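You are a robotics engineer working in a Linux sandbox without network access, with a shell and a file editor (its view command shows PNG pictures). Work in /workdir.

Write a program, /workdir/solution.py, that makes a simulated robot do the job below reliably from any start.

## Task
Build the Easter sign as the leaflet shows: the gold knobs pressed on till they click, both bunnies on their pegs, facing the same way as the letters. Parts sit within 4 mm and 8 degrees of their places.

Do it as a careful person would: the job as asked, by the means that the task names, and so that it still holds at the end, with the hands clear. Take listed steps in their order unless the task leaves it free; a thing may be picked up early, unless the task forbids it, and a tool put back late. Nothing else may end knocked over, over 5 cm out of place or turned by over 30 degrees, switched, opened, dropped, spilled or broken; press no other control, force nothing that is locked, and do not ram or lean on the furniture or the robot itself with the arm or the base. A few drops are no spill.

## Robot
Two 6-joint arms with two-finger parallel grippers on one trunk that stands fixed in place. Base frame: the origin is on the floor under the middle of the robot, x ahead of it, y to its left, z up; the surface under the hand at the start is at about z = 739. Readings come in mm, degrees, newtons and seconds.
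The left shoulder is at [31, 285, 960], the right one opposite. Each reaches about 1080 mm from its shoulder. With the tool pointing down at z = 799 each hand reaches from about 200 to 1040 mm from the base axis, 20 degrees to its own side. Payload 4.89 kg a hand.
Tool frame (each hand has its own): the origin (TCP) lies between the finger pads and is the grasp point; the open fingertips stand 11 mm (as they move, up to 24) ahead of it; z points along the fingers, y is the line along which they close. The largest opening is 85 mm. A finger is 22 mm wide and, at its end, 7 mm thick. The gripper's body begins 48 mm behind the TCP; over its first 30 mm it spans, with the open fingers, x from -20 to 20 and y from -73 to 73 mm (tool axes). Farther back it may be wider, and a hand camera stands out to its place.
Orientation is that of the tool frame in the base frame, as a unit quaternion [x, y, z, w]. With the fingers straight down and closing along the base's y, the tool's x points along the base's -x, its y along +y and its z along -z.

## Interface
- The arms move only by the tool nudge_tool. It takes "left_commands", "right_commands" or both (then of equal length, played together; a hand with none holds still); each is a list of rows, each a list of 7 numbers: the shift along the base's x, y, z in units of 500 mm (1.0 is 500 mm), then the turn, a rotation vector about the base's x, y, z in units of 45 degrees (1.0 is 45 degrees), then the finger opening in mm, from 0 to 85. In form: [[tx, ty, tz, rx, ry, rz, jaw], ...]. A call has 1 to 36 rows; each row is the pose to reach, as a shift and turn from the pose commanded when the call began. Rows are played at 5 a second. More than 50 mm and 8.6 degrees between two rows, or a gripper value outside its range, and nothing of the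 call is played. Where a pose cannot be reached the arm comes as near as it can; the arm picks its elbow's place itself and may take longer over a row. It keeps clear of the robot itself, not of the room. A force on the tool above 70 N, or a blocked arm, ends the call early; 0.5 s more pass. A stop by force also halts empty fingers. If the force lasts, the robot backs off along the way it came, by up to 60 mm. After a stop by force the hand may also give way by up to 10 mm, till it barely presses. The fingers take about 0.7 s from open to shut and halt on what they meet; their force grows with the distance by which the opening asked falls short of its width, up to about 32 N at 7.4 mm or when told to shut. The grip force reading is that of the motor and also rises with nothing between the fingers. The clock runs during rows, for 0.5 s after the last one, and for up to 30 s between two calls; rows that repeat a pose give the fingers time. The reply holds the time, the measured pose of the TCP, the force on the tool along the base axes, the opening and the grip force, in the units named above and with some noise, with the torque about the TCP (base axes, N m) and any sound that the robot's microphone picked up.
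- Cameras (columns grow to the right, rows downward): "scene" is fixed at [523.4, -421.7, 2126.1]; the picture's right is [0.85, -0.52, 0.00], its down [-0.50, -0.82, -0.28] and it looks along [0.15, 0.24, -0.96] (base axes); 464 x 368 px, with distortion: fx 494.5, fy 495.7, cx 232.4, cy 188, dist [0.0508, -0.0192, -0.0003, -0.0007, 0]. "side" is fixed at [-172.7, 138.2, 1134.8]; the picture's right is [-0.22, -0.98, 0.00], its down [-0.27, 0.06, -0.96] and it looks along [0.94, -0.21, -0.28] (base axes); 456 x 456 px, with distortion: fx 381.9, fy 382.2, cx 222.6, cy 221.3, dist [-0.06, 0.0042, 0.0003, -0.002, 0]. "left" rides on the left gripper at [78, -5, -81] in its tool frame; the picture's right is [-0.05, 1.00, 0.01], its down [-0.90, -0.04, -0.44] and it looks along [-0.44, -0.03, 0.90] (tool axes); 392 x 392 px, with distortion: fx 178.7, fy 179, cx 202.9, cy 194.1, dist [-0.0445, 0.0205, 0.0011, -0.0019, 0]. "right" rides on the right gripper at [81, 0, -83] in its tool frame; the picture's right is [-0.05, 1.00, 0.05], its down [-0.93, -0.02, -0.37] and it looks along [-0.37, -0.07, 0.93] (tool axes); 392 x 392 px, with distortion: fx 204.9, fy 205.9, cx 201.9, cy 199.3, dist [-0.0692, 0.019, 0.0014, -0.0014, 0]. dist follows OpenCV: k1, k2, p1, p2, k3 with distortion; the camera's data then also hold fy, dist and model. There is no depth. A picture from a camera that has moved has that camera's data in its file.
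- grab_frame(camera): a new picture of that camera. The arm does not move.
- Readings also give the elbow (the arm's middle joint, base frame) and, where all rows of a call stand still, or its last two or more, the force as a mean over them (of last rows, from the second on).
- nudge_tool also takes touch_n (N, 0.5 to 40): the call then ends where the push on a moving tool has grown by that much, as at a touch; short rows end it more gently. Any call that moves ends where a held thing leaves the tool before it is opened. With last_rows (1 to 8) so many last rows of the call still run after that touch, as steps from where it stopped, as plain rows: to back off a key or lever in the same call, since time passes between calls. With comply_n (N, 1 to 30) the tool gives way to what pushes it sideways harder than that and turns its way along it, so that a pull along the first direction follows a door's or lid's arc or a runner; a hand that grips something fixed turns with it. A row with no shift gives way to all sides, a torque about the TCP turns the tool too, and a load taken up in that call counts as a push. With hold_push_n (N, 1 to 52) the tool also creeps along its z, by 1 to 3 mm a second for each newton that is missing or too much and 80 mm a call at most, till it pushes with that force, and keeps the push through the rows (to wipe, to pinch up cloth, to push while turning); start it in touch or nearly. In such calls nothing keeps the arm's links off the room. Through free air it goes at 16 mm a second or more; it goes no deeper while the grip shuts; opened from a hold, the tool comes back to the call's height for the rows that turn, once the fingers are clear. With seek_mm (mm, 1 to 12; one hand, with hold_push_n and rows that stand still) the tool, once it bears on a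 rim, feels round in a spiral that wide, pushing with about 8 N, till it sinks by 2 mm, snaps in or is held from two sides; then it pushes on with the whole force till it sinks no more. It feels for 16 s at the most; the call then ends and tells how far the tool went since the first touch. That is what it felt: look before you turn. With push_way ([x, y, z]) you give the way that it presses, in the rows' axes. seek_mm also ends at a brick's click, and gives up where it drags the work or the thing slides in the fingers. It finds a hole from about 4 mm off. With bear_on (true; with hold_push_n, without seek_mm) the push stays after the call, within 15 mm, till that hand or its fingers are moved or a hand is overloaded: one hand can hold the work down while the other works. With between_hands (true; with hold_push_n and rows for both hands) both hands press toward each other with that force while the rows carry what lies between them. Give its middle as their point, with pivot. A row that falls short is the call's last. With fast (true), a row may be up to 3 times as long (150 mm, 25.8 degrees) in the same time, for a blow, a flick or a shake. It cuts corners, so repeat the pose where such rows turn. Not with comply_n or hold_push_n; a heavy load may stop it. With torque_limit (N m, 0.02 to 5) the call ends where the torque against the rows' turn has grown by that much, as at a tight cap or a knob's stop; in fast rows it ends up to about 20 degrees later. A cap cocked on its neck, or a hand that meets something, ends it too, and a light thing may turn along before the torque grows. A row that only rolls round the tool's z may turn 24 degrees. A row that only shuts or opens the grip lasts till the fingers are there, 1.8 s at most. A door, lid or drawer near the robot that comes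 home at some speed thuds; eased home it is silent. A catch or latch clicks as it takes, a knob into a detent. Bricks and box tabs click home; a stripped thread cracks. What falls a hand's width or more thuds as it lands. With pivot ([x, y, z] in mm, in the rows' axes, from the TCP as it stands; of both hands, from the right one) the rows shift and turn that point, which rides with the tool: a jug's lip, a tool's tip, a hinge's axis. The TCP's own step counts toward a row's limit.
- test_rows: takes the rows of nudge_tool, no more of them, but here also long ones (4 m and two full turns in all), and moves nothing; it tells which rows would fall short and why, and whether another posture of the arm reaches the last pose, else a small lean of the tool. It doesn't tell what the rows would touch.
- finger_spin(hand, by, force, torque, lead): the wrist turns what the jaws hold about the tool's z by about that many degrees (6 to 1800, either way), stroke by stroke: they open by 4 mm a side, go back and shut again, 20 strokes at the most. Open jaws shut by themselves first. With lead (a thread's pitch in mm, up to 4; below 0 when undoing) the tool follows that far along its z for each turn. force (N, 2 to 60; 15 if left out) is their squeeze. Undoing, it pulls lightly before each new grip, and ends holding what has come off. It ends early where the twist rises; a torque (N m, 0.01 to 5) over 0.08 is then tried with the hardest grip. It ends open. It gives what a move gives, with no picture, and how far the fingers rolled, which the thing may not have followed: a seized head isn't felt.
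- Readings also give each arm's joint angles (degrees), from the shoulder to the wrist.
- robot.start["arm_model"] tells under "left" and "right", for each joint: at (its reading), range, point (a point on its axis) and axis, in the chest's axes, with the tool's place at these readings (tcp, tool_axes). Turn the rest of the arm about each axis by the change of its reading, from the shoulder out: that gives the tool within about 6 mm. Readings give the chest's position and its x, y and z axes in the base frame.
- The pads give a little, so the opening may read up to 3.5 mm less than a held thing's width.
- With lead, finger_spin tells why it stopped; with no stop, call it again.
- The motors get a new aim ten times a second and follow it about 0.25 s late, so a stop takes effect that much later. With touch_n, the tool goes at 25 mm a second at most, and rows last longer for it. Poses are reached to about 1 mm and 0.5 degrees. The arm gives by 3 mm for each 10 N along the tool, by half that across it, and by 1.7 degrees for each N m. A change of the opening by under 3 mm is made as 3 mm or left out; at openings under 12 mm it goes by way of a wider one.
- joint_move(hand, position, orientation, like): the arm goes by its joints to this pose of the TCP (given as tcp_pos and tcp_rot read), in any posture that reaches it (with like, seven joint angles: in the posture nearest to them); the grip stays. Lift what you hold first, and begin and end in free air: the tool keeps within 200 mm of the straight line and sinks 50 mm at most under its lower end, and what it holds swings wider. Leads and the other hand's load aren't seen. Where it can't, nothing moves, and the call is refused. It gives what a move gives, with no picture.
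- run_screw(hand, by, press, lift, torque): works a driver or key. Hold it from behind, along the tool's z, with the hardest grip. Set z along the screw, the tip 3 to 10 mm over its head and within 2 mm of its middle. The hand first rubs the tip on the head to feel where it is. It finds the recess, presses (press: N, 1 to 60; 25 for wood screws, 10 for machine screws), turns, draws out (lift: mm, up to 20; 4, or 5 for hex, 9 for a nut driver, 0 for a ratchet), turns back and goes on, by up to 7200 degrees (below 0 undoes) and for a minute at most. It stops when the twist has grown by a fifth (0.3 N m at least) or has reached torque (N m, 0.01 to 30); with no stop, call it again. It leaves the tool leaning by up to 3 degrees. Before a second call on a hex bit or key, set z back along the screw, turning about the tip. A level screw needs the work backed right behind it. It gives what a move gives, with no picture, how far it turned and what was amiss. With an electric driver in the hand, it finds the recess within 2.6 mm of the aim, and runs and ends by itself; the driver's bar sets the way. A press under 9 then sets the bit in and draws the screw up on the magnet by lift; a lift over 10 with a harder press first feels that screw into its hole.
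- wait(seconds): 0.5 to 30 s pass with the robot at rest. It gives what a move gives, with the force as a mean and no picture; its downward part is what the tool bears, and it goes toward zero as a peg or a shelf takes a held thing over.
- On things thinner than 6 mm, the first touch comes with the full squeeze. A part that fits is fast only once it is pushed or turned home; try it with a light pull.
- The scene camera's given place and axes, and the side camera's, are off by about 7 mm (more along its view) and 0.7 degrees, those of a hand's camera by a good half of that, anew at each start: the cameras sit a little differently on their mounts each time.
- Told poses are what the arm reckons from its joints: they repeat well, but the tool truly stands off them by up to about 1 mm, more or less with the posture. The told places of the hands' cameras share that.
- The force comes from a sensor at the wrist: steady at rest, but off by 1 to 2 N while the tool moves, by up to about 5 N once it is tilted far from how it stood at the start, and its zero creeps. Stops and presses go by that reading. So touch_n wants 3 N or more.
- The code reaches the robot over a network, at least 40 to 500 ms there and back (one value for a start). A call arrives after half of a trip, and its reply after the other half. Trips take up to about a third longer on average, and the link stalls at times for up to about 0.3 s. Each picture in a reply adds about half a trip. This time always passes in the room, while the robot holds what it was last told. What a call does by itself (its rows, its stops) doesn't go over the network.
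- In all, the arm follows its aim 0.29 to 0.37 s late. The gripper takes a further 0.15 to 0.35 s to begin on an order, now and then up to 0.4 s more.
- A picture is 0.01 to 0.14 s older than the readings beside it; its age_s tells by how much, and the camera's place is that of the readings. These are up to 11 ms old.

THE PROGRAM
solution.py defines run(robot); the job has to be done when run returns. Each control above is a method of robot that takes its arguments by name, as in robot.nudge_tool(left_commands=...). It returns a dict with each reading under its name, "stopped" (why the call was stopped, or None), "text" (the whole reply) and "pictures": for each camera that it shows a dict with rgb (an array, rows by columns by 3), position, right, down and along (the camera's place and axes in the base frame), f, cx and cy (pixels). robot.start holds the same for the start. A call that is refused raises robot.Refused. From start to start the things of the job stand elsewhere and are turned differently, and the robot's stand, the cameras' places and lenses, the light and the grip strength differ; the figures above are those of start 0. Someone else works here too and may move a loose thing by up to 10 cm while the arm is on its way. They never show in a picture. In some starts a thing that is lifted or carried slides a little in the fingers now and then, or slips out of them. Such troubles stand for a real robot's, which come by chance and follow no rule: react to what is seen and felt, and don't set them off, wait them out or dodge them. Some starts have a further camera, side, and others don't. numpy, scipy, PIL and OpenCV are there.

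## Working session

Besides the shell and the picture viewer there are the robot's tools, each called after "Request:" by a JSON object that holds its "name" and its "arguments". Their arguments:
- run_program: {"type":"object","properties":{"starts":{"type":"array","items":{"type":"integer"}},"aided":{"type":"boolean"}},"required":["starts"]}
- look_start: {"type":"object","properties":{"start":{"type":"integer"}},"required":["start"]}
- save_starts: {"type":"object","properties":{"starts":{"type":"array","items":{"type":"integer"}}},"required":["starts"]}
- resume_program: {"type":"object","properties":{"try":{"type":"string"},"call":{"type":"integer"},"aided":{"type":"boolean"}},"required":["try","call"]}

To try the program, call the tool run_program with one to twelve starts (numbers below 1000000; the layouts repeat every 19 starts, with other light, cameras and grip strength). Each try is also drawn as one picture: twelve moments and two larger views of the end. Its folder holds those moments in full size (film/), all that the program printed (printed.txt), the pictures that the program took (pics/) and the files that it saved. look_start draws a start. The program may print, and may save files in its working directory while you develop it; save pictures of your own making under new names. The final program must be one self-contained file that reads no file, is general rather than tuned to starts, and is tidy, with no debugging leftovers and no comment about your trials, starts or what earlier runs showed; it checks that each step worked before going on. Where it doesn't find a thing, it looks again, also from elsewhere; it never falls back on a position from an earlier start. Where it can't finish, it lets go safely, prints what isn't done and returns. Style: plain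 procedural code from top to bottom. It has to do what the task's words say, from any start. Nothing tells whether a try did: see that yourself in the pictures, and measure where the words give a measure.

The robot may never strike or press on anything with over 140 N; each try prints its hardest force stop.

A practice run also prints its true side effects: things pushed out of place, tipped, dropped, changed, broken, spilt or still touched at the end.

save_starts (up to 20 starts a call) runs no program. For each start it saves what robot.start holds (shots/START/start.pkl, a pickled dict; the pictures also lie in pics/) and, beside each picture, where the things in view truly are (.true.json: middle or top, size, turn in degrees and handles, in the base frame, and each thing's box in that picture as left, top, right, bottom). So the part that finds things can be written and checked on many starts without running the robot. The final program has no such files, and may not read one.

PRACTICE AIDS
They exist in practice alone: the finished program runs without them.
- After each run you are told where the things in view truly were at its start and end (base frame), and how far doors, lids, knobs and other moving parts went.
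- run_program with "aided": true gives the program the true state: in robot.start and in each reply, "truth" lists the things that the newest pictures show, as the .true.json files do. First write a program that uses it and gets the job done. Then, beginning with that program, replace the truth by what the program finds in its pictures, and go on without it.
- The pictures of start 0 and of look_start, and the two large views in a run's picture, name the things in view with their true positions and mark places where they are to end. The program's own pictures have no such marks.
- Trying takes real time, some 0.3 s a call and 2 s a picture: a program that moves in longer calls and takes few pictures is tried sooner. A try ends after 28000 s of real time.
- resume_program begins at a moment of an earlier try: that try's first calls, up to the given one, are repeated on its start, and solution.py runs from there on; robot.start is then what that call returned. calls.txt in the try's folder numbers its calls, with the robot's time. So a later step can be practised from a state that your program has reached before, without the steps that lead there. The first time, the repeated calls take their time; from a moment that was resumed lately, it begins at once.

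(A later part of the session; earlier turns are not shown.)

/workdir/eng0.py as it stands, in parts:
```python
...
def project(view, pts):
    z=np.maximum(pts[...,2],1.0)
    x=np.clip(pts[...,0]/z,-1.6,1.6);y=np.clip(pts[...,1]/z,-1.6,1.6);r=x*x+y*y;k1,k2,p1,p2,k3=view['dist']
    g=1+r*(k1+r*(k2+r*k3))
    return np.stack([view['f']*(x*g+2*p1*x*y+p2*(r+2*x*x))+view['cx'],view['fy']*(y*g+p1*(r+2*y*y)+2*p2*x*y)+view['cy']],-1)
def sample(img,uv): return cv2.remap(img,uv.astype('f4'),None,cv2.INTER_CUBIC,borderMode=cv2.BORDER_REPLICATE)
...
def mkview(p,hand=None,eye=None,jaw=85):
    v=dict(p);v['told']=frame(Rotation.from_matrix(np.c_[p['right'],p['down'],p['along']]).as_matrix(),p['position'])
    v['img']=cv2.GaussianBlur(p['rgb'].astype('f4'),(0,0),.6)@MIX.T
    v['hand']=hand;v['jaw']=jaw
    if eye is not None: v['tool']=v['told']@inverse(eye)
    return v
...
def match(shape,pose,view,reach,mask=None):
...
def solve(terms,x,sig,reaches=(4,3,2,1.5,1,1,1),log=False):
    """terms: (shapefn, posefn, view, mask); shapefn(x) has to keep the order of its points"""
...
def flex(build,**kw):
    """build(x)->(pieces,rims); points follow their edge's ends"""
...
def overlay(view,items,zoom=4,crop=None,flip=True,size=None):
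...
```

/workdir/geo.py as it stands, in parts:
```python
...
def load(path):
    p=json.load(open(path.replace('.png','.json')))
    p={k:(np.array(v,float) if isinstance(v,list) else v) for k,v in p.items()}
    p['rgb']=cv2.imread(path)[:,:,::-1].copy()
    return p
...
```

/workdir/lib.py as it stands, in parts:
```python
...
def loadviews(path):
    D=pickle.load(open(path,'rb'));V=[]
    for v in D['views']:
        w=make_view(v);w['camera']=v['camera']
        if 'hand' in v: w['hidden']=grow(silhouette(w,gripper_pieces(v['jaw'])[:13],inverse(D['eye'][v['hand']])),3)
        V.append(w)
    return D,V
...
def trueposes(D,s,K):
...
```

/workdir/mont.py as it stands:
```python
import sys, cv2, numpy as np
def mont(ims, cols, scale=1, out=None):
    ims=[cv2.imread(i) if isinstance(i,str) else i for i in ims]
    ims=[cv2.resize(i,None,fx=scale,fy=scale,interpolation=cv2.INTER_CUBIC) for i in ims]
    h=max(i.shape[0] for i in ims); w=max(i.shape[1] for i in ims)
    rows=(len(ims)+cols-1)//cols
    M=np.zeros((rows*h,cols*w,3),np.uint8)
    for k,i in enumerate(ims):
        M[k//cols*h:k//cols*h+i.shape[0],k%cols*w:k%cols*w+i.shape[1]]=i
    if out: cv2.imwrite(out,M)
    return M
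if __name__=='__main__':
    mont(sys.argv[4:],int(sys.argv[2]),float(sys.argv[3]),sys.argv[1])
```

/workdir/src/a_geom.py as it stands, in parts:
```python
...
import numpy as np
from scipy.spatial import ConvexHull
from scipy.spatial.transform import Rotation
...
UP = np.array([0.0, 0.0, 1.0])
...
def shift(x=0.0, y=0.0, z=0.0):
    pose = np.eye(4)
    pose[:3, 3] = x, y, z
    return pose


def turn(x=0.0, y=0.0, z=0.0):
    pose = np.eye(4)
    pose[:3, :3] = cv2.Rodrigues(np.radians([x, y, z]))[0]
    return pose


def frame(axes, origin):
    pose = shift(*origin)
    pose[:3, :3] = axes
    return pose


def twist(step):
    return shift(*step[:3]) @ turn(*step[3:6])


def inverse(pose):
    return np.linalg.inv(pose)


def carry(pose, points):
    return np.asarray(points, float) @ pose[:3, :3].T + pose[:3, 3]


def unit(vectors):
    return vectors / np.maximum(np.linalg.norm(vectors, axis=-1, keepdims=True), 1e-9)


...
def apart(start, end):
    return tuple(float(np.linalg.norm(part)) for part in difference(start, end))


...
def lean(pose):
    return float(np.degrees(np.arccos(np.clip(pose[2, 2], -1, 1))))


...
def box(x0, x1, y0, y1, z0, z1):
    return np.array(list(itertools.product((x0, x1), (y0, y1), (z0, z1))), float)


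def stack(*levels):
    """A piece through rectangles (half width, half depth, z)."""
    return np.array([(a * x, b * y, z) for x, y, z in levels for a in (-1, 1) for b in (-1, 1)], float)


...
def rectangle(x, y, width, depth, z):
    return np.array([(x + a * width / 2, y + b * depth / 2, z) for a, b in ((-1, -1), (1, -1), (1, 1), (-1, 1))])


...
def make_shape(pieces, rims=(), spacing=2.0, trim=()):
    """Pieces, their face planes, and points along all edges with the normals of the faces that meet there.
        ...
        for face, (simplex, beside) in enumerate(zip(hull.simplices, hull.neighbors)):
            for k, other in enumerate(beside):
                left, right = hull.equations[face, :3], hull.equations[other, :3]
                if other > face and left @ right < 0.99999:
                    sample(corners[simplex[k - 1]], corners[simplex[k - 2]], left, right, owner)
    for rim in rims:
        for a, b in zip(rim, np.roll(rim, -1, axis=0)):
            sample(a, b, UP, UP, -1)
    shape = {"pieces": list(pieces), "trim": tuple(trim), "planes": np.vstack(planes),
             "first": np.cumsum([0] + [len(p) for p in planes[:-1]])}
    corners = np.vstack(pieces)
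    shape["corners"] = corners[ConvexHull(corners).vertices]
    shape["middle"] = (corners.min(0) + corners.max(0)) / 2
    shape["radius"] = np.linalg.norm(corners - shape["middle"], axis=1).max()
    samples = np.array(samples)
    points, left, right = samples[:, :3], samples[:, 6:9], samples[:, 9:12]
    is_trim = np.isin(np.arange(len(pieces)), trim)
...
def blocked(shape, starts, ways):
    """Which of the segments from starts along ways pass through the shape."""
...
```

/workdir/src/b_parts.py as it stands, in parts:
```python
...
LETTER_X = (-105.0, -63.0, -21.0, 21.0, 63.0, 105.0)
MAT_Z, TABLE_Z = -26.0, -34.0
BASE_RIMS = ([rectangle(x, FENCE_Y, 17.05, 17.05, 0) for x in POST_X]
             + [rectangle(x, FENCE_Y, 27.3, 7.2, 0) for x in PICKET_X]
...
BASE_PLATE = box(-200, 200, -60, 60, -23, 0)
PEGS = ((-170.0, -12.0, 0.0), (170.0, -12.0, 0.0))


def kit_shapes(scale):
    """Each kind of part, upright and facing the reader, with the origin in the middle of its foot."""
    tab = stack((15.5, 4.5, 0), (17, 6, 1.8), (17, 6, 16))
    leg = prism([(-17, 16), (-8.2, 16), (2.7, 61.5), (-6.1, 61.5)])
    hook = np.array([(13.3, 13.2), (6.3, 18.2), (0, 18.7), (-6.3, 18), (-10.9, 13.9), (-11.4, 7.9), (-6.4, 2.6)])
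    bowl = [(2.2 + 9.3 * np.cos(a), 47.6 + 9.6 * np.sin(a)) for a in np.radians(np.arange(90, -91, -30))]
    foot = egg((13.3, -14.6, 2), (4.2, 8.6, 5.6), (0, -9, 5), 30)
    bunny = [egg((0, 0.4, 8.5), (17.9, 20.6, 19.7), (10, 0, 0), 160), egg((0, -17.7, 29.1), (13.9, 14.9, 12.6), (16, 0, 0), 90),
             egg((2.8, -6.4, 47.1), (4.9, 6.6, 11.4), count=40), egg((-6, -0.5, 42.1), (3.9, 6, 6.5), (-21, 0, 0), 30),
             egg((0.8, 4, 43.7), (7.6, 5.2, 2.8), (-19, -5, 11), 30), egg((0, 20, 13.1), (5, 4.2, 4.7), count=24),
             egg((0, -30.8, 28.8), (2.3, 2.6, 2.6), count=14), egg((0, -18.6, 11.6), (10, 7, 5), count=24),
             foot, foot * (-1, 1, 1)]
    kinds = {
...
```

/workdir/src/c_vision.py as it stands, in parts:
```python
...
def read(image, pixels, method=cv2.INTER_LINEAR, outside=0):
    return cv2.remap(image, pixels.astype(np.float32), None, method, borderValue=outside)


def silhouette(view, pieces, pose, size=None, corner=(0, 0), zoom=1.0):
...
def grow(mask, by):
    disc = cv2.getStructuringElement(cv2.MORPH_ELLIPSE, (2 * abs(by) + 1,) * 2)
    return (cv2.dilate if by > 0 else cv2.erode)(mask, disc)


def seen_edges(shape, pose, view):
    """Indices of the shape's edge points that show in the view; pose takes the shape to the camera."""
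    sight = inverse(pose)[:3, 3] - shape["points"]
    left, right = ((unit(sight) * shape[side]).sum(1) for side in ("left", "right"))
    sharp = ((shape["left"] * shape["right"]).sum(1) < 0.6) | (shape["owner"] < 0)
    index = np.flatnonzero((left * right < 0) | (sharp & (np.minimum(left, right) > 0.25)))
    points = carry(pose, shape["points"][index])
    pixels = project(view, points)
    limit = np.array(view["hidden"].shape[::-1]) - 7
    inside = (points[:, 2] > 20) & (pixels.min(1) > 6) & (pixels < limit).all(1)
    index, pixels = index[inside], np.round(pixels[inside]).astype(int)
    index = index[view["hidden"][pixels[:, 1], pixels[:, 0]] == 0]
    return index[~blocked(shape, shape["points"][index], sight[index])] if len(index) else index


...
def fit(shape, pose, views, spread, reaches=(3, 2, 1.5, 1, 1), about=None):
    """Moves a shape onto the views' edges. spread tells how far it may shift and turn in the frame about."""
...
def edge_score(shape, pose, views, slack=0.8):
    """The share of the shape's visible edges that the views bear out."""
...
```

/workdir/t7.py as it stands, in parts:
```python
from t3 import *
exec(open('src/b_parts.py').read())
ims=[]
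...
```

View /workdir/v/a.png

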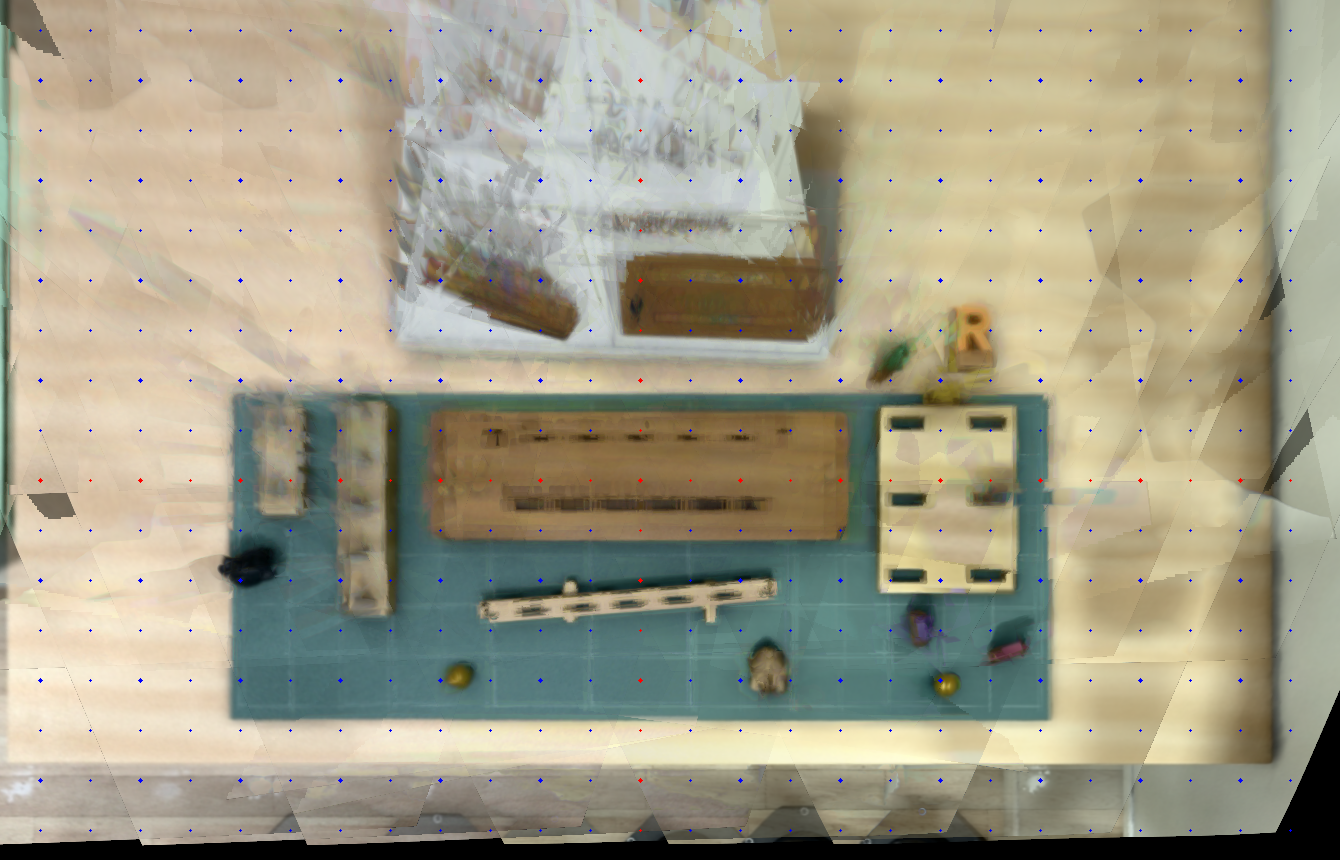

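```bash
cd /workdir && cat > f6.py <<'EOF'
from eng0 import *
import pickle
from mont import mont
SS={0:.934,1:.972,2:.948,4:.966,5:.997,7:.972,8:.952,9:.941,15:.931,18:.997};ims=[]
B0=np.array([[-410,410,-240,87,-26],[240,376,-112,73,-17],[-296,-250,-132,82,-8],[-381,-337,-33,82,-8],[-75,-65,-140,-100,-14],[65,75,-140,-100,-14],[-640,640,-285,600,-34]],float)
def bench(p):
    b=np.reshape(p[6:41],(7,5));return [box(*q[:4],b[6,4] if k==0 else q[4]-1 if k==6 else b[0,4],q[4]) for k,q in enumerate(b)],[rectangle(x,y,35.4,13.4,b[1,4]) for x in p[41:43] for y in p[43:46]]
for s,sc in SS.items():
    D=pickle.load(open(f'runs/009_start{s}/views.pkl','rb'));V=[mkview(p) for p in D['views']];SC=np.diag([sc]*3+[1])
    for v in V: v['m']=cv2.dilate((v['rgb'].max(2)<45).astype('u1'),np.ones((9,9),'u1'));v['m'][:220]=0
    sf=flex(bench,spacing=6);terms=[(sf,lambda x,v=v:inverse(v['camera'])@twist(x)@SC,v,v['m']) for v in V if v['tag']=='survey']
    x=np.r_[np.zeros(6),B0.ravel(),266,348,-95,-19,57]
    x=solve(terms,x,[20,20,0,0,0,3]+[0]*40,(14,10,7,5,3,2,1))
    sg=np.r_[[0]*5,1,[3]*40];x=solve(terms,x,sg,(3,2,2,1,1))
    if s in(0,1,5,9): print(s,x[[0,1,5]],x[6:].round().astype(int).tolist())
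    else: print(s,x[[0,1,5]],x[36:41].round())
    lf=flex(lambda p:([np.array([(a*p[6],y,z) for a in(-1,1) for y,z in((0,0),(p[7],p[8]),(p[9],0))])],[]),spacing=6)
    t2=[(lf,lambda y,v=v:inverse(v['camera'])@twist(x)@shift(-30*sc,128*sc,-34*sc)@twist(y)@SC,v,v['m']) for v in V]
    y=solve(t2,[0]*6+[220,170,260,170],[20,20,0,0,0,4]+[0]*4,(16,12,8,5,3,2));y=solve(t2,y,[20,20,2,0,0,4]+[5]*4,(6,4,3,2,1,1));print('    leaflet',y)
    if s in(0,5,9): ims+=[overlay(V[k],[(lf([y])[0],t2[k][1](y)),(sf([x])[0],inverse(V[k]['camera'])@twist(x)@SC)],1) for k in(3,14,15,23)]
mont(ims,4,1,'v/a.png')
EOF
time python3 f6.py
```

```text
0 [-0.43 -2.42 -0.03] [-410, 411, -237, 93, -28, 238, 373, -109, 75, -15, -293, -246, -131, 84, -10, -381, -334, -33, 85, -12, -73, -63, -138, -98, -14, 65, 75, -137, -98, -14, -642, 643, -292, 611, -36, 265, 345, -92, -17, 58]
    leaflet [ 29.48  17.27   4.9    0.     0.     0.03 216.37 178.52 249.6  167.69]
1 [-0.14  0.49 -0.08] [-412, 412, -240, 90, -28, 238, 374, -112, 72, -15, -294, -246, -134, 81, -10, -377, -334, -37, 81, -12, -74, -64, -140, -100, -15, 65, 74, -140, -100, -15, -643, 642, -285, 599, -35, 266, 346, -95, -20, 56]
    leaflet [  2.36   3.5    4.46   0.     0.    -2.03 216.83 161.79 280.99 193.23]
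2 [ 0.18 -1.7   0.02] [-646.  646. -289.  601.  -38.]
    leaflet [ 36.53   5.64   4.7    0.     0.    -0.52 217.77 168.91 262.68 181.43]
4 [ 0.33 -1.08 -0.03] [-646.  644. -286.  599.  -34.]
    leaflet [-20.56   6.07   5.25   0.     0.     3.66 217.85 140.23 243.61 189.61]
5 [0.55 0.47 0.04] [-410, 410, -240, 89, -27, 237, 373, -113, 71, -13, -294, -246, -134, 81, -11, -382, -334, -36, 82, -13, -75, -65, -140, -101, -14, 63, 73, -141, -101, -14, -631, 637, -286, 593, -36, 265, 345, -96, -21, 54]
    leaflet [ 13.58  10.71  -2.7    0.     0.    -0.24 216.41 173.9  266.05 177.5 ]
7 [-0.52 -0.73  0.16] [-644.  641. -285.  593.  -35.]
    leaflet [ 16.96  10.81   4.94   0.     0.    -0.35 216.58 159.27 275.15 190.68]
8 [ 0.53 -1.69 -0.05] [-641.  645. -288.  594.  -32.]
    leaflet [-14.42   7.62   4.4    0.     0.     6.17 219.11 154.77 246.67 177.71]
9 [-0.16 -1.72  0.05] [-411, 410, -237, 93, -29, 237, 373, -110, 75, -16, -293, -246, -132, 83, -10, -378, -334, -34, 85, -12, -73, -64, -138, -98, -15, 65, 75, -138, -98, -15, -643, 643, -291, 601, -37, 265, 345, -92, -18, 58]
    leaflet [ -8.91   8.44   3.74   0.     0.    -0.11 219.23 158.84 250.38 168.68]
15 [-0.2  -0.04  0.05] [-642.  640. -285.  602.  -35.]
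    leaflet [-34.55  16.21   0.43   0.     0.    -3.8  223.49 153.17 254.13 191.01]
18 [ 0.04  1.61 -0.04] [-633.  635. -282.  582.  -36.]
    leaflet [ 20.52   6.84  -0.53   0.     0.     4.71 217.38 173.7  268.29 184.81]
real	0m20.103s
user	0m26.369s
sys	0m0.284s
```

View /workdir/v/a.png

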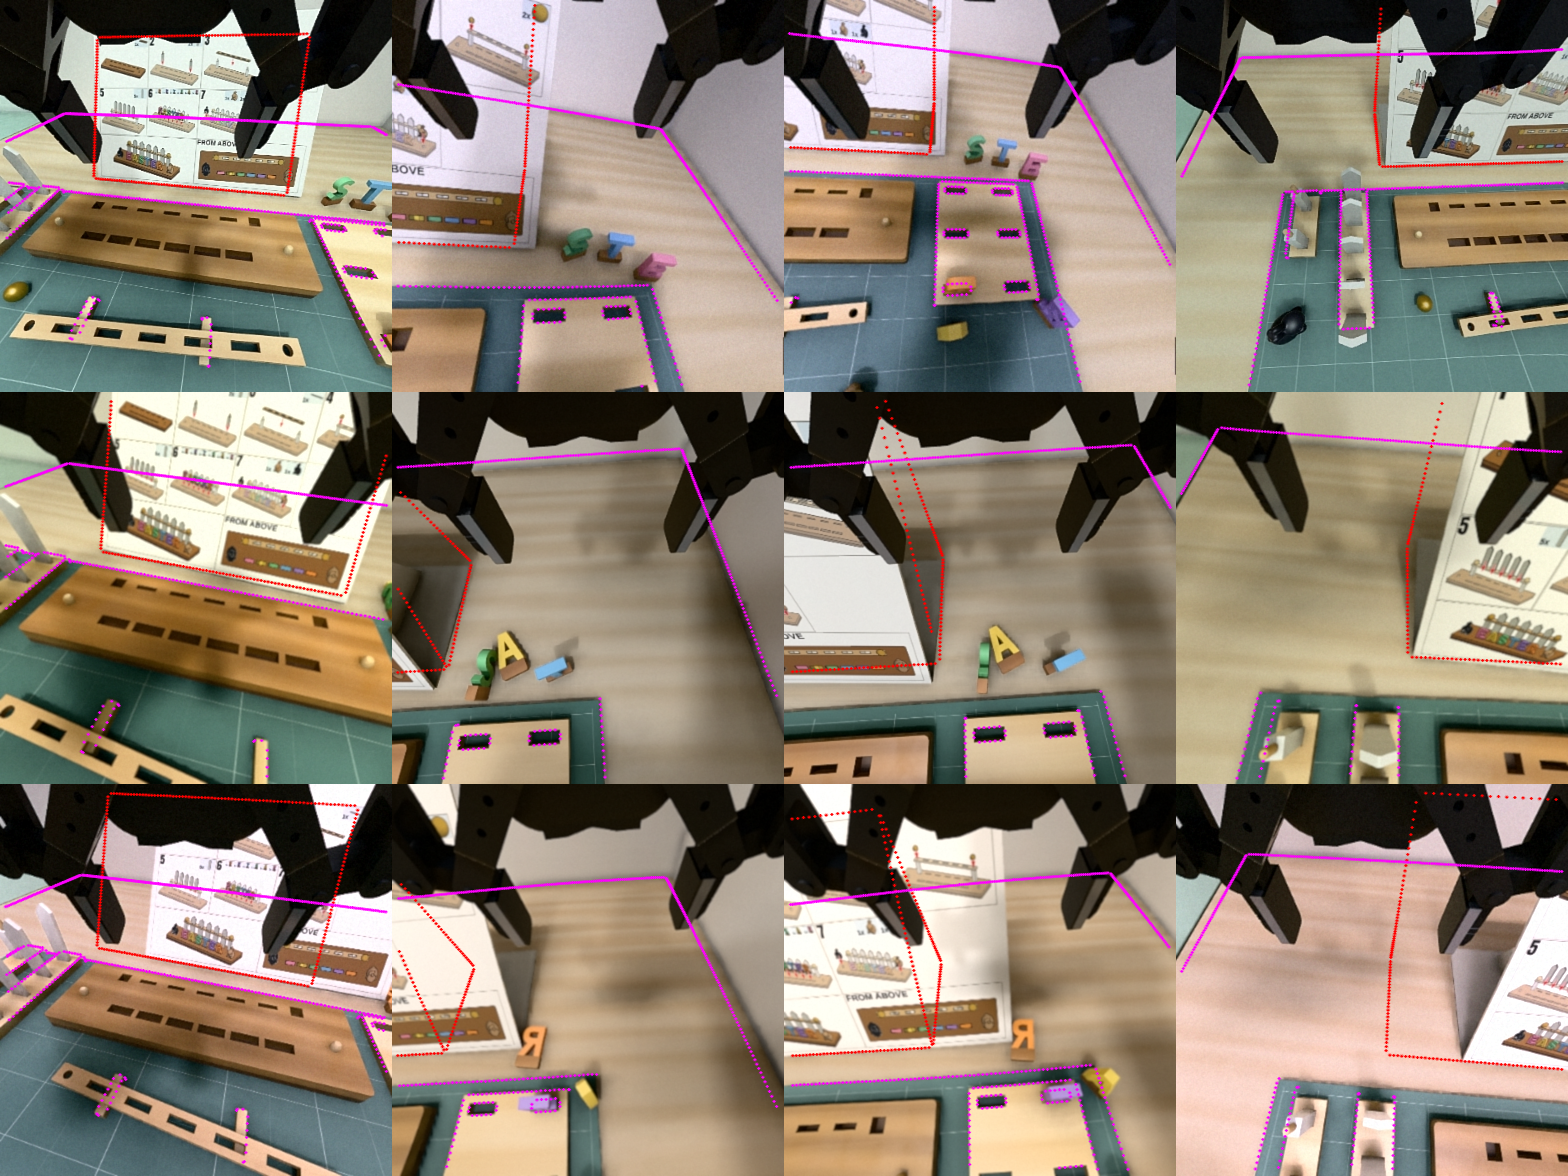

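```bash
cd /workdir && cat > f7.py <<'EOF'
from eng0 import *
import pickle
from mont import mont
SS={0:.934,1:.972,2:.948,4:.966,5:.997,7:.972,8:.952,9:.941,15:.931,18:.997};ims=[];pl=[]
for s,sc in SS.items():
    D=pickle.load(open(f'runs/009_start{s}/views.pkl','rb'));V=[mkview(p) for p in D['views']]
    for v in V: v['m']=cv2.dilate((v['rgb'].max(2)<45).astype('u1'),np.ones((9,9),'u1'));v['m'][:220]=0
    lf=flex(lambda p:([np.array([(a*p[6],y,z) for a in(-1,1) for y,z in((0,0),(p[7]*np.cos(np.radians(p[8])),p[7]*np.sin(np.radians(p[8]))),(p[9],0))])],[]),spacing=8)
    t2=[(lf,lambda y,v=v:inverse(v['camera'])@shift(0,128*sc,-35.5*sc)@twist(y),v,v['m']) for v in [V[k] for k in(0,3,5,8,14,15,17,23,25)]]
    def score(y):
        sh=lf([y])[0];m=[match(sh,pf(y),v,1,k) for _,pf,v,k in t2];return sum(w@np.exp(-.5*(o/1.2)**2) for _,_,_,w,o in m)/sum(len(w) for _,_,_,w,o in m)
    ys=[solve(t2,[x,0,0,0,0,0,214,303,60,170],[20,20,0,0,0,4]+[0]*4,(12,8,5,3,2)) for x in range(-80,81,27)];y=max(ys,key=score)
    y=solve(t2,y,[20,20,3,0,0,4,5,10,3,10],(8,6,4,3,2,1,1));print(s,sc,y,round(score(y),2))
    T=shift(0,128*sc,-35.5*sc)@twist(y)@turn(x=y[8]);X,Y=np.meshgrid(np.arange(-230,230,1.5),np.arange(320,-15,-1.5))
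    pl.append(sample(V[3]['rgb'],project(V[3],carry(inverse(V[3]['camera'])@T,np.dstack([X,Y,0*X]))))[...,::-1].copy())
    if s in(0,2,5,9,15): ims.append(cv2.resize(overlay(V[15],[(lf([y])[0],t2[5][1](y))],1),(307,307))[:224])
mont(pl+ims,5,1,'v/a.png')
EOF
time python3 f7.py
```

```text
Traceback (most recent call last):
  File "/workdir/f7.py", line 9, in <module>
    t2=[(lf,lambda y,v=v:inverse(v['camera'])@shift(0,128*sc,-35.5*sc)@twist(y),v,v['m']) for v in [V[k] for k in(0,3,5,8,14,15,17,23,25)]]
                                                                                                    ~^^^
IndexError: list index out of range

real	0m0.470s
user	0m0.605s
sys	0m0.057s
```

View /workdir/v/a.png

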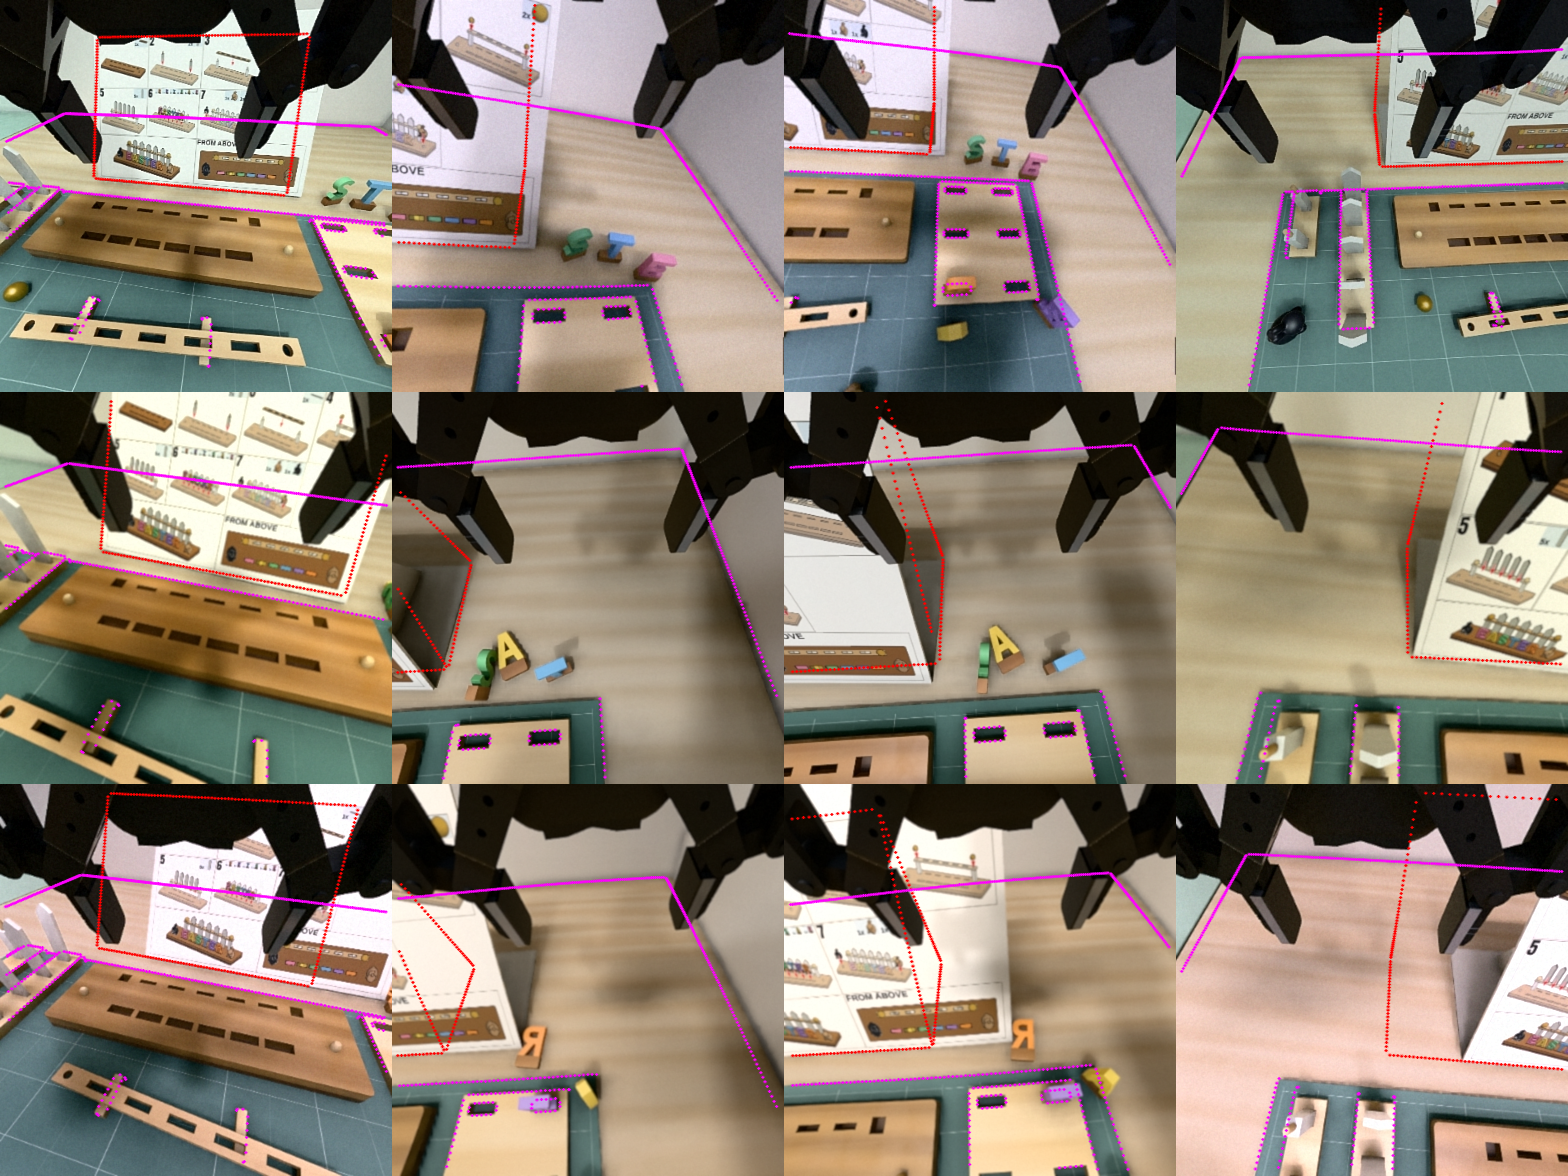

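```bash
cd /workdir && rm -f v/a.png; sed -i 's/for k in(0,3,5,8,14,15,17,23,25)/for k in(0,3,5,-18,-12,-11,-9,-3,-1)/; s/V\[15\]/V[-11]/' f7.py && python3 f7.py
```

```text
0 0.934 [ 19.88  14.88   6.18   0.     0.     0.08 210.38 300.86  60.02 160.92] 1.18
1 0.972 [-26.42   4.05   6.01   0.     0.    -2.05 210.5  286.09  60.16 196.35] 1.08
2 0.948 [ 13.46   3.96   6.28   0.     0.    -0.51 210.3  294.47  60.21 187.83] 1.12
4 0.966 [-48.68   4.87   6.84   0.     0.     3.71 210.09 261.27  60.07 183.4 ] 1.11
5 0.997 [-16.77  -1.76   5.94   0.     0.    -3.59 210.53 304.48  59.95 196.16] 1.08
7 0.972 [-12.99   9.96   6.5    0.     0.    -0.16 210.45 298.94  60.01 185.25] 1.09
8 0.952 [-44.51   5.52   6.02   0.     0.     6.23 210.37 270.23  60.3  186.47] 1.14
9 0.941 [ 72.79   6.39   5.63   0.     0.    -0.06 210.05 303.07  60.07 183.58] 1.22
15 0.931 [-68.81   9.41   6.18   0.     0.    -5.66 210.39 300.96  59.98 180.81] 1.2
18 0.997 [ -3.52   4.71  -0.03   0.     0.     4.22 213.83 300.47  62.48 200.35] 0.72
```

View /workdir/v/a.png

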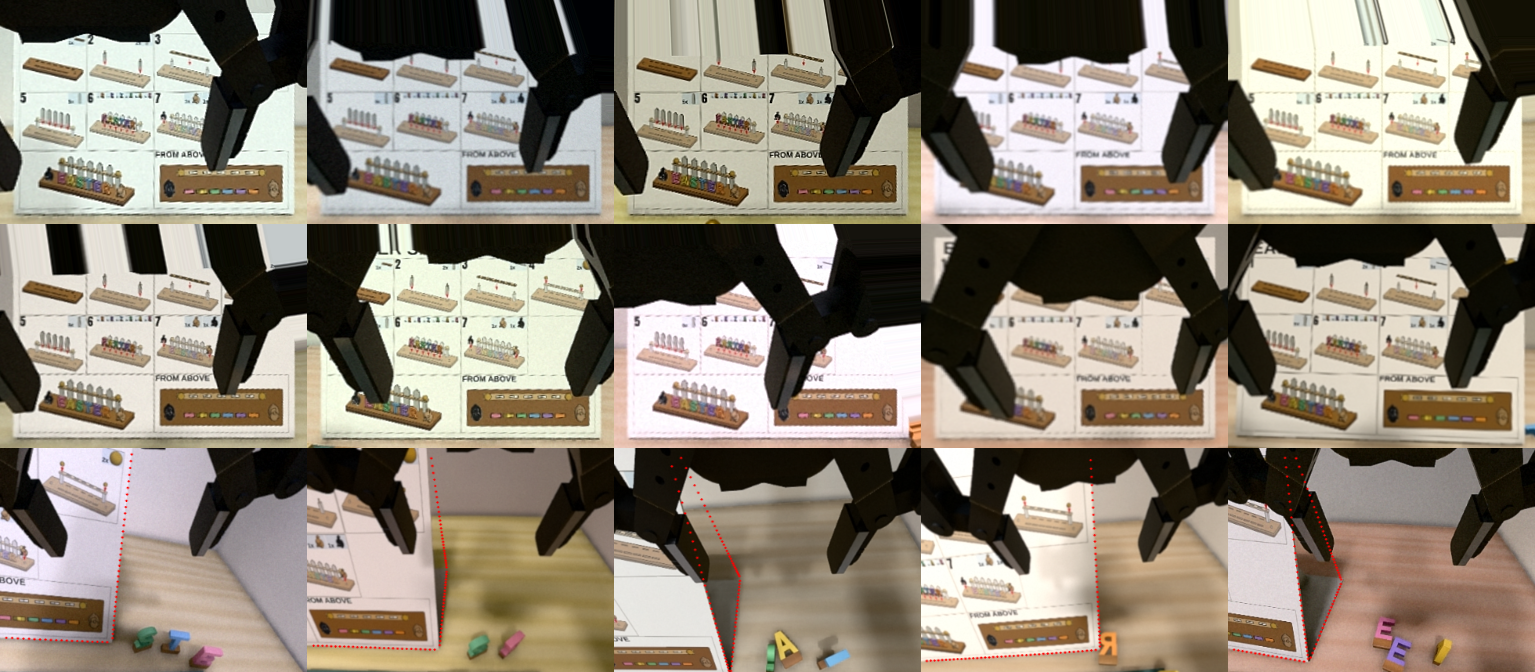

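```bash
cd /workdir
python3 - <<'EOF'
s=open('src/b_parts.py').read()
s=s.replace("MAT_Z, TABLE_Z = -26.0, -34.0\n","MAT_Z, TABLE_Z = -26.0, -34.0\n")
s=s.replace('''PEGS = ((-170.0, -12.0, 0.0), (170.0, -12.0, 0.0))
''','''PEGS = ((-170.0, -12.0, 0.0), (170.0, -12.0, 0.0))
# table, mat, letter tray, picket holder, post holder and the rail's two sticks
BENCH = [box(-642, 642, -287, 600, -70, TABLE_Z), box(-410, 410, -240, 90, -40, MAT_Z), box(237, 374, -112, 72, -40, -15),
         box(-294, -246, -134, 82, -40, -10), box(-382, -334, -36, 82, -40, -10),
         box(-75, -65, -140, -100, -40, -14), box(65, 75, -140, -100, -40, -14)]
LEAFLET = np.array([(x, y, z) for x in (-210, 210) for y, z in ((0, 0), (148.5, 257.2), (185, -3))], float)
# colours, as log(red / green), log(blue / green) and log(brightness)
WHITE, GOLD, PINE = (0.0, 0.0, 5.0), (0.16, -0.8, 4.5), (0.12, -0.18, 5.2)
KIT = ([("post", "post", WHITE)] * 2 + [("rail", "rail", PINE)] + [("knob", "knob", GOLD)] * 2
       + [("picket", "picket", WHITE)] * 5
       + [("pink E", "E", (0.47, 0.22, 4.8)), ("yellow A", "A", (0.13, -0.85, 4.7)), ("green S", "S", (-0.42, -0.29, 4.75)),
          ("blue T", "T", (-0.32, 0.24, 4.9)), ("purple E", "E", (0.18, 0.45, 4.8)), ("orange R", "R", (0.42, -0.83, 4.6)),
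          ("black bunny", "bunny", (-0.06, 0.02, 3.4)), ("beige bunny", "bunny", (0.16, -0.26, 4.7))])
SYMMETRY = {"post": 4, "rail": 2, "knob": 24, "picket": 2, "A": 2, "T": 2}
''')
open('src/b_parts.py','w').write(s)
s=open('src/c_vision.py').read()
s=s.replace('''    return index[~blocked(shape, shape["points"][index], sight[index])] if len(index) else index
''','''    index = index[~blocked(shape, shape["points"][index], sight[index])]
    for other, place in view.get("screens", ()):
        into = inverse(place) @ view["camera"]
        points = carry(into @ pose, shape["points"][index])
        ways = into[:3, 3] - points
        if len(index) and np.linalg.norm(np.cross(unit(ways), into[:3, 3] - other["middle"]), axis=1).min() < other["radius"]:
            index = index[~blocked(other, points, ways)]
    return index
''')
open('src/c_vision.py','w').write(s)
EOF
cat > src/e_find.py <<'EOF'


# ---------------------------------------------------------------- finding parts

def tones(rgb):
    return np.log(rgb + 12) @ np.array([[1, 0, 1 / 3], [-1, -1, 1 / 3], [0, 1, 1 / 3]], np.float32)


def likeness(view, colour):
    """From 0 to 1, how much more each pixel looks like a colour than like the picture as a whole."""
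    if "tones" not in view:
        view["tones"] = tones(view["smooth"]) - view["cast"]
        bins = np.clip((view["tones"] - (-1, -2, 2.4)) * (30, 20, 6), 0, (63, 63, 19)).astype(int)
        counts = np.zeros((64, 64, 20))
        np.add.at(counts, tuple(bins[view["hidden"] == 0].T), 3600 / (view["hidden"] == 0).sum())
        view["common"] = ndimage.gaussian_filter(counts, 1)[tuple(np.moveaxis(bins, 2, 0))] + 0.03
    if colour not in view:
        strength = np.hypot(*colour[:2])
        a, b = (colour[0] / strength, colour[1] / strength) if strength else (0, 1)
        spread = np.array([0.07 + 0.3 * strength, 0.05 + 0.05 * strength, 0.45]) + 0.06 * (colour[2] < 4)
        off = (view["tones"] - colour) @ np.array([[a, -b, 0], [b, a, 0], [0, 0, 1]]) / spread
        odds = (1 + (off ** 2).sum(2) / 7) ** -5 / (14 * spread.prod() * view["common"])
        view[colour] = np.clip((np.log(odds) + 2) / 5, 0, 1).astype(np.float32) * (1 - view["hidden"])
    return view[colour]


def glance(view, image, points):
    """An image's values at points of the room, and which of these points are in view."""
    local = carry(inverse(view["camera"]), points)
    pixels = project(view, local)
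    pixels = pixels if pixels.ndim == 3 else pixels[None]
    shown = (read(view["hidden"], pixels, cv2.INTER_NEAREST, 1) == 0) & (local[..., 2] > 20)
    return read(image, pixels), shown


def screened(job, views, part):
    """The views, knowing what else may stand in front of a part."""
    screens = job.screens + [(other.shape, other.pose) for other in job.parts
                             if other is not part and other.pose is not None]
    for view in views:
        view["screens"] = screens
    return views


def showing(views, shape, pose, count=4):
    """The views that show most of a shape."""
    sizes = []
    for view in views:
        local = inverse(view["camera"]) @ pose
        sizes.append(shape["length"][seen_edges(shape, local, view)].sum() / np.linalg.norm(local[:3, 3]))
    return [views[k] for k in np.argsort(sizes)[::-1][:count] if sizes[k] > 0.25 * max(sizes)]


def paint_score(part, pose, views):
    """How well the part's colour fills its outline."""
    total, area = 0.0, 10.0
    painted = [piece for k, piece in enumerate(part.shape["pieces"]) if k not in part.shape["trim"]]
    for view in views:
        rows, columns = np.nonzero(silhouette(view, painted, inverse(view["camera"]) @ pose) > view["hidden"])
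        if len(rows):
            total += np.quantile(likeness(view, part.colour)[rows, columns], 0.6) * len(rows)
            area += len(rows)
    return total / area


def blobs(job, part, views, count):
    """The points over the table where several views show a patch of the part's colour."""
    x, y, z = np.arange(-620, 621, 5.0), np.arange(-300, 401, 5.0), np.arange(-26, 80, 12.0)
    grid = np.stack(np.meshgrid(x, y, z, indexing="ij"), -1)
    total, seen = 0.0, 1.0
    for view in views:
        known = view["hidden"].copy()
        for shape, pose in view["screens"][2:]:
            known |= grow(silhouette(view, shape["pieces"], inverse(view["camera"]) @ pose), 2)
        like = likeness(view, part.colour) * (1 - known)
        size = (7 if part.kind == "bunny" else 4) * view["f"] / view["camera"][2, 3]
        patch = cv2.GaussianBlur(like, (0, 0), size) - 0.8 * cv2.GaussianBlur(like, (0, 0), 4 * size)
        if "grid" not in view:
            view["grid"] = project(view, carry(inverse(view["camera"]), grid)).reshape(len(x), -1, 2).astype(np.float32)
        values = read(np.dstack([np.sqrt(np.maximum(patch, 0)), np.ones_like(patch)]) * (1 - known[..., None]), view["grid"])
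        total, seen = total + values[..., 0], seen + values[..., 1]
    merit = (total / seen).reshape(grid.shape[:3]) - 0.001 * np.maximum(z - part.shape["middle"][2] + 26, 0)
    for _ in range(count):
        point = grid[np.unravel_index(merit.argmax(), merit.shape)]
        if merit.max() > 0.15:
            yield point
        merit[np.linalg.norm((grid - point) * (1, 1, 0.4), axis=3) < 22] = 0


def resting_turns(shape):
    """The ways in which a shape can lie on a level top, upright first."""
    volumes = [ConvexHull(piece).volume for piece in shape["pieces"]]
    weight = np.average([piece.mean(0) for piece in shape["pieces"]], axis=0, weights=volumes)
    faces = ConvexHull(shape["corners"] - weight).equations
    downs = [-UP]
    for face in faces[np.argsort(-faces[:, 3])]:
        if (faces[:, :3] @ (-face[3] * face[:3]) + faces[:, 3]).max() < 0.3 and (np.array(downs) @ face[:3]).max() < 0.96:
            downs.append(face[:3])
    return [frame(Rotation.align_vectors([-UP], [down])[0].as_matrix(), (0, 0, 0)) for down in downs]


def edge_directions(image):
    """The doubled direction of an image's edges as two components, and their energy."""
    dx, dy = (np.atleast_3d(cv2.Sobel(image, cv2.CV_32F, k, 1 - k, scale=0.125)) for k in (1, 0))
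    return np.dstack([(dx * dx - dy * dy).sum(2), 2 * (dx * dy).sum(2)]), (dx * dx + dy * dy).sum(2)


def try_turns(part, views, point, turns):
    """Slides the part's outline over plans of the views, near a point. Gives the best few poses."""
    shape = part.shape
    grain = max(1.3, shape["radius"] / 50)
    play, half = int(0.85 * shape["radius"] / grain), int(1.3 * shape["radius"] / grain) + 3
    line = np.arange(-play - half, play + half + 1) * grain
    plan = np.dstack([*np.meshgrid(line, line), np.zeros((len(line),) * 2)]) + point
    places = np.vstack([plan[half:-half, half:-half] + UP * z for z in np.arange(-24, 25, 4)])
    sights = []
    for view in views:
        image, shown = glance(view, view["image"], plan)
        directions, energy = edge_directions(image)
        directions /= (energy + 0.7 * cv2.GaussianBlur(energy, (0, 0), 2.5) + 8)[..., None]
        features = np.dstack([glance(view, likeness(view, part.colour), plan)[0] - 0.3, directions])
        lens = view["camera"][:3, 3] - point

        def flatten(points, lens=lens):
            return (lens[:2] + (points - lens)[..., :2] * lens[2] / np.maximum(lens[2] - points[..., 2:], 10)) / grain
        sights.append((features * grow(shown.astype(np.uint8), -1)[..., None], flatten,
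                       (flatten(places - point) + play).astype(np.float32)))
    found = []
    for rotation in turns:
        pose = rotation @ shift(*-shape["middle"])
        merit = 0.0
        for features, flatten, lookup in sights:
            mask = np.zeros((2 * half + 1,) * 2, np.uint8)
            for pieces, ink in ((shape["pieces"], 1), (shape["rims"], 0)):
                for piece in pieces:
                    corners = ((flatten(carry(pose, piece)) + half) * 8).astype(np.int32)
                    cv2.fillConvexPoly(mask, cv2.convexHull(corners), ink, shift=3)
            inside, around = mask.astype(np.float32), (grow(mask, 3) - mask).astype(np.float32)
            directions, energy = edge_directions(cv2.GaussianBlur(inside, (0, 0), 0.7))
            template = np.dstack([0.6 * (inside / (inside.sum() + 1) - around / (around.sum() + 1)), directions / (energy.sum() + 1)])
            merit = merit + cv2.remap(cv2.matchTemplate(features, template, cv2.TM_CCORR), lookup, None, cv2.INTER_LINEAR)
        merit[places[..., 2] + carry(pose, shape["corners"])[:, 2].min() < TABLE_Z - 4] = -9
        found.append((merit.max(), shift(*places.reshape(-1, 3)[merit.argmax()]) @ pose))
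    best = []
    for _, pose in sorted(found, key=lambda item: -item[0]):
        if len(best) < 4 and all(apart(pose, other)[1] > 25 for other in best):
            best.append(pose)
    return best


def rate(part, pose, views):
    return edge_score(part.shape, pose, views) * min(1.0, 0.3 + 1.6 * paint_score(part, pose, views))


def search(job, part, views, tumbled=False):
    """Looks for a part anywhere in the views. Gives the best score and pose."""
    views = screened(job, views, part)
    yaws = np.arange(0, 360 / SYMMETRY.get(part.kind, 1), min(15.0, 450 / part.shape["radius"]))
    turns = [turn(z=yaw) @ rest for rest in resting_turns(part.shape)[:1 if part.kind == "knob" else None] for yaw in yaws]
    best = (0.0, None)
    for point in blobs(job, part, views, 5):
        near = showing(views, part.shape, shift(*point - part.shape["middle"]))
        for pose in try_turns(part, near[:3], point, turns) if len(near) > 1 else ():
            pose = fit(part.shape, pose, near, [4, 4, 4, 3, 3, 8])
            best = max(best, (rate(part, pose, near), pose), key=lambda item: item[0])
        if best[0] > 0.6:
            break
    return best
EOF
sed -i 's/^from scipy.spatial import ConvexHull/from scipy import ndimage\nfrom scipy.spatial import ConvexHull/; s/shape = {"pieces": list(pieces), "trim"/shape = {"pieces": list(pieces), "rims": list(rims), "trim"/' src/a_geom.py
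cat > t8.py <<'EOF'
from lib import *
cv2.setNumThreads(1)
LF={0:(19.9,14.9,.08),1:(-26.4,4,-2),2:(13.5,4,-.5),4:(-48.7,4.9,3.7),5:(-16.8,-1.8,-3.6),7:(-13,10,-.16),8:(-44.5,5.5,6.2),9:(72.8,6.4,0),15:(-68.8,9.4,-5.7),18:(-8,3,4.2)}
for s in map(int,sys.argv[1:]):
    D,V=loadviews(f'runs/009_start{s}/views.pkl');sc=D['scale'];K=kit_shapes(sc);TP=trueposes(D,s,K)
    for v in V: v['cast']=np.array([.03,-.07,0],'f4')
    job=SimpleNamespace(parts=[SimpleNamespace(name=n,kind=k,colour=c,shape=K[k],pose=None) for n,k,c in KIT],scale=sc)
    job.screens=[(make_shape([b*sc for b in BENCH[2:]],spacing=50),np.eye(4)),(K['base'],np.eye(4)),(make_shape([LEAFLET],spacing=8),shift(LF[s][0],LF[s][1]+128*sc,-35.5*sc+6)@turn(z=LF[s][2]))]
    out=[]
    for p in job.parts:
        t=time.time();score,T=search(job,p,V[-16:]+V[:1]+V[3:4]);txt=''
        if T is not None:
            m=carry(T,p.shape['middle']);c=[(np.linalg.norm(carry(Q,p.shape['middle'])-m),Q,tl) for n,Q,tl in TP if n in p.name]
            near=showing(V[-16:],p.shape,T);txt='p%.2f '%paint_score(p,T,near)
            if c:
                d,Q,tl=min(c,key=lambda x:x[0]);n=SYMMETRY.get(p.kind,1);a=min(apart(T@turn(z=360*k/n),Q)[1] for k in range(n))
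                txt+='d%.0f '%d+('a%.0f'%a if tl<8 else 't%.0f/%d'%(lean(T),tl))+(' BAD' if d>6 or (tl<8 and a>9) else '')
            else: txt+=str(m.round())
            if score>.4: p.pose=T
        out.append('%s %.2f %s %.0fs'%(p.name[:6],score,txt,time.time()-t))
    print(s,' | '.join(out))
EOF
export OMP_NUM_THREADS=1 OPENBLAS_NUM_THREADS=1; (python3 t8.py 0 5 > o1.txt 2>&1 & python3 t8.py 15 9 > o2.txt 2>&1; wait); cat o1.txt o2.txt
```

```text
0 post 0.72 p0.48 d1 a1 1s | post 0.74 p0.43 d1 a1 3s | rail 0.82 p0.44 d2 a5 5s | knob 0.88 p0.97 [-159. -102.  -15.] 0s | knob 0.87 p0.99 [  25. -208.  -14.] 0s | picket 0.80 p0.39 d2 a2 2s | picket 0.73 p0.37 d2 a3 3s | picket 0.65 p0.45 d7 a178 BAD 3s | picket 0.82 p0.50 d2 a3 2s | picket 0.75 p0.40 d2 a2 2s | pink E 0.75 p0.93 d1 a1 1s | yellow 0.72 p0.96 d1 a1 1s | green  0.71 p0.88 d1 a1 1s | blue T 0.78 p0.88 d1 a0 1s | purple 0.69 p0.93 d1 a0 3s | orange 0.67 p0.85 d2 a3 2s | black  0.60 p0.78 d0 a2 2s | beige  0.58 p0.41 d2 a2 10s
5 post 0.69 p0.57 d1 a1 2s | post 0.37 p0.64 d94 a177 BAD 3s | rail 0.89 p0.66 d1 a16 BAD 6s | knob 0.84 p0.86 [ 159. -159.  -16.] 0s | knob 0.88 p0.95 [  20. -221.  -16.] 0s | picket 0.75 p0.67 d1 a2 2s | picket 0.72 p0.68 d1 a2 5s | picket 0.72 p0.68 d1 a2 5s | picket 0.72 p0.68 d1 a2 5s | picket 0.72 p0.68 d1 a2 5s | pink E 0.67 p0.96 d1 a1 2s | yellow 0.71 p0.81 d1 t90/90 1s | green  0.61 p0.97 d4 t86/92 3s | blue T 0.80 p0.99 d1 a1 1s | purple 0.72 p0.81 d1 a0 2s | orange 0.78 p0.93 d1 a1 2s | black  0.52 p0.94 d1 a3 12s | beige  0.54 p0.67 d0 a1 12s
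15 post 0.67 p0.72 d1 a1 2s | post 0.68 p0.51 d0 a0 3s | rail 0.83 p0.57 d0 a9 BAD 5s | knob 0.82 p0.96 [211. -87. -15.] 0s | knob 0.87 p0.98 [-200. -241.  -21.] 0s | picket 0.78 p0.76 d3 a3 3s | picket 0.66 p0.68 d2 a2 3s | picket 0.74 p0.76 d3 a3 3s | picket 0.71 p0.62 d2 a2 3s | picket 0.71 p0.70 d2 a2 3s | pink E 0.78 p0.97 d1 t90/90 1s | yellow 0.79 p0.99 d1 a1 1s | green  0.67 p0.99 d1 a1 2s | blue T 0.78 p0.99 d1 a0 1s | purple 0.84 p0.96 d2 t90/90 1s | orange 0.78 p0.73 d1 a1 1s | black  0.55 p0.96 d2 a2 10s | beige  0.37 p0.59 d347 a120 BAD 10s
9 post 0.69 p0.41 d1 a1 3s | post 0.38 p0.47 d130 a176 BAD 3s | rail 0.65 p0.31 d95 a90 BAD 5s | knob 0.78 p0.99 [ 258. -154.  -17.] 0s | knob 0.81 p0.99 [-154. -196.  -16.] 0s | picket 0.73 p0.46 d2 a2 2s | picket 0.68 p0.48 d2 a5 2s | picket 0.63 p0.42 d2 a2 2s | picket 0.72 p0.46 d2 a3 2s | picket 0.43 p0.47 d424 a105 BAD 9s | pink E 0.63 p0.96 d2 a1 1s | yellow 0.72 p0.97 d2 a2 1s | green  0.57 p0.98 d2 a0 7s | blue T 0.62 p0.97 d1 a0 1s | purple 0.60 p0.99 d4 a4 2s | orange 0.70 p0.57 d2 t89/90 2s | black  0.50 p0.95 d1 a1 11s | beige  0.31 p0.15 d1 a0 11s
```

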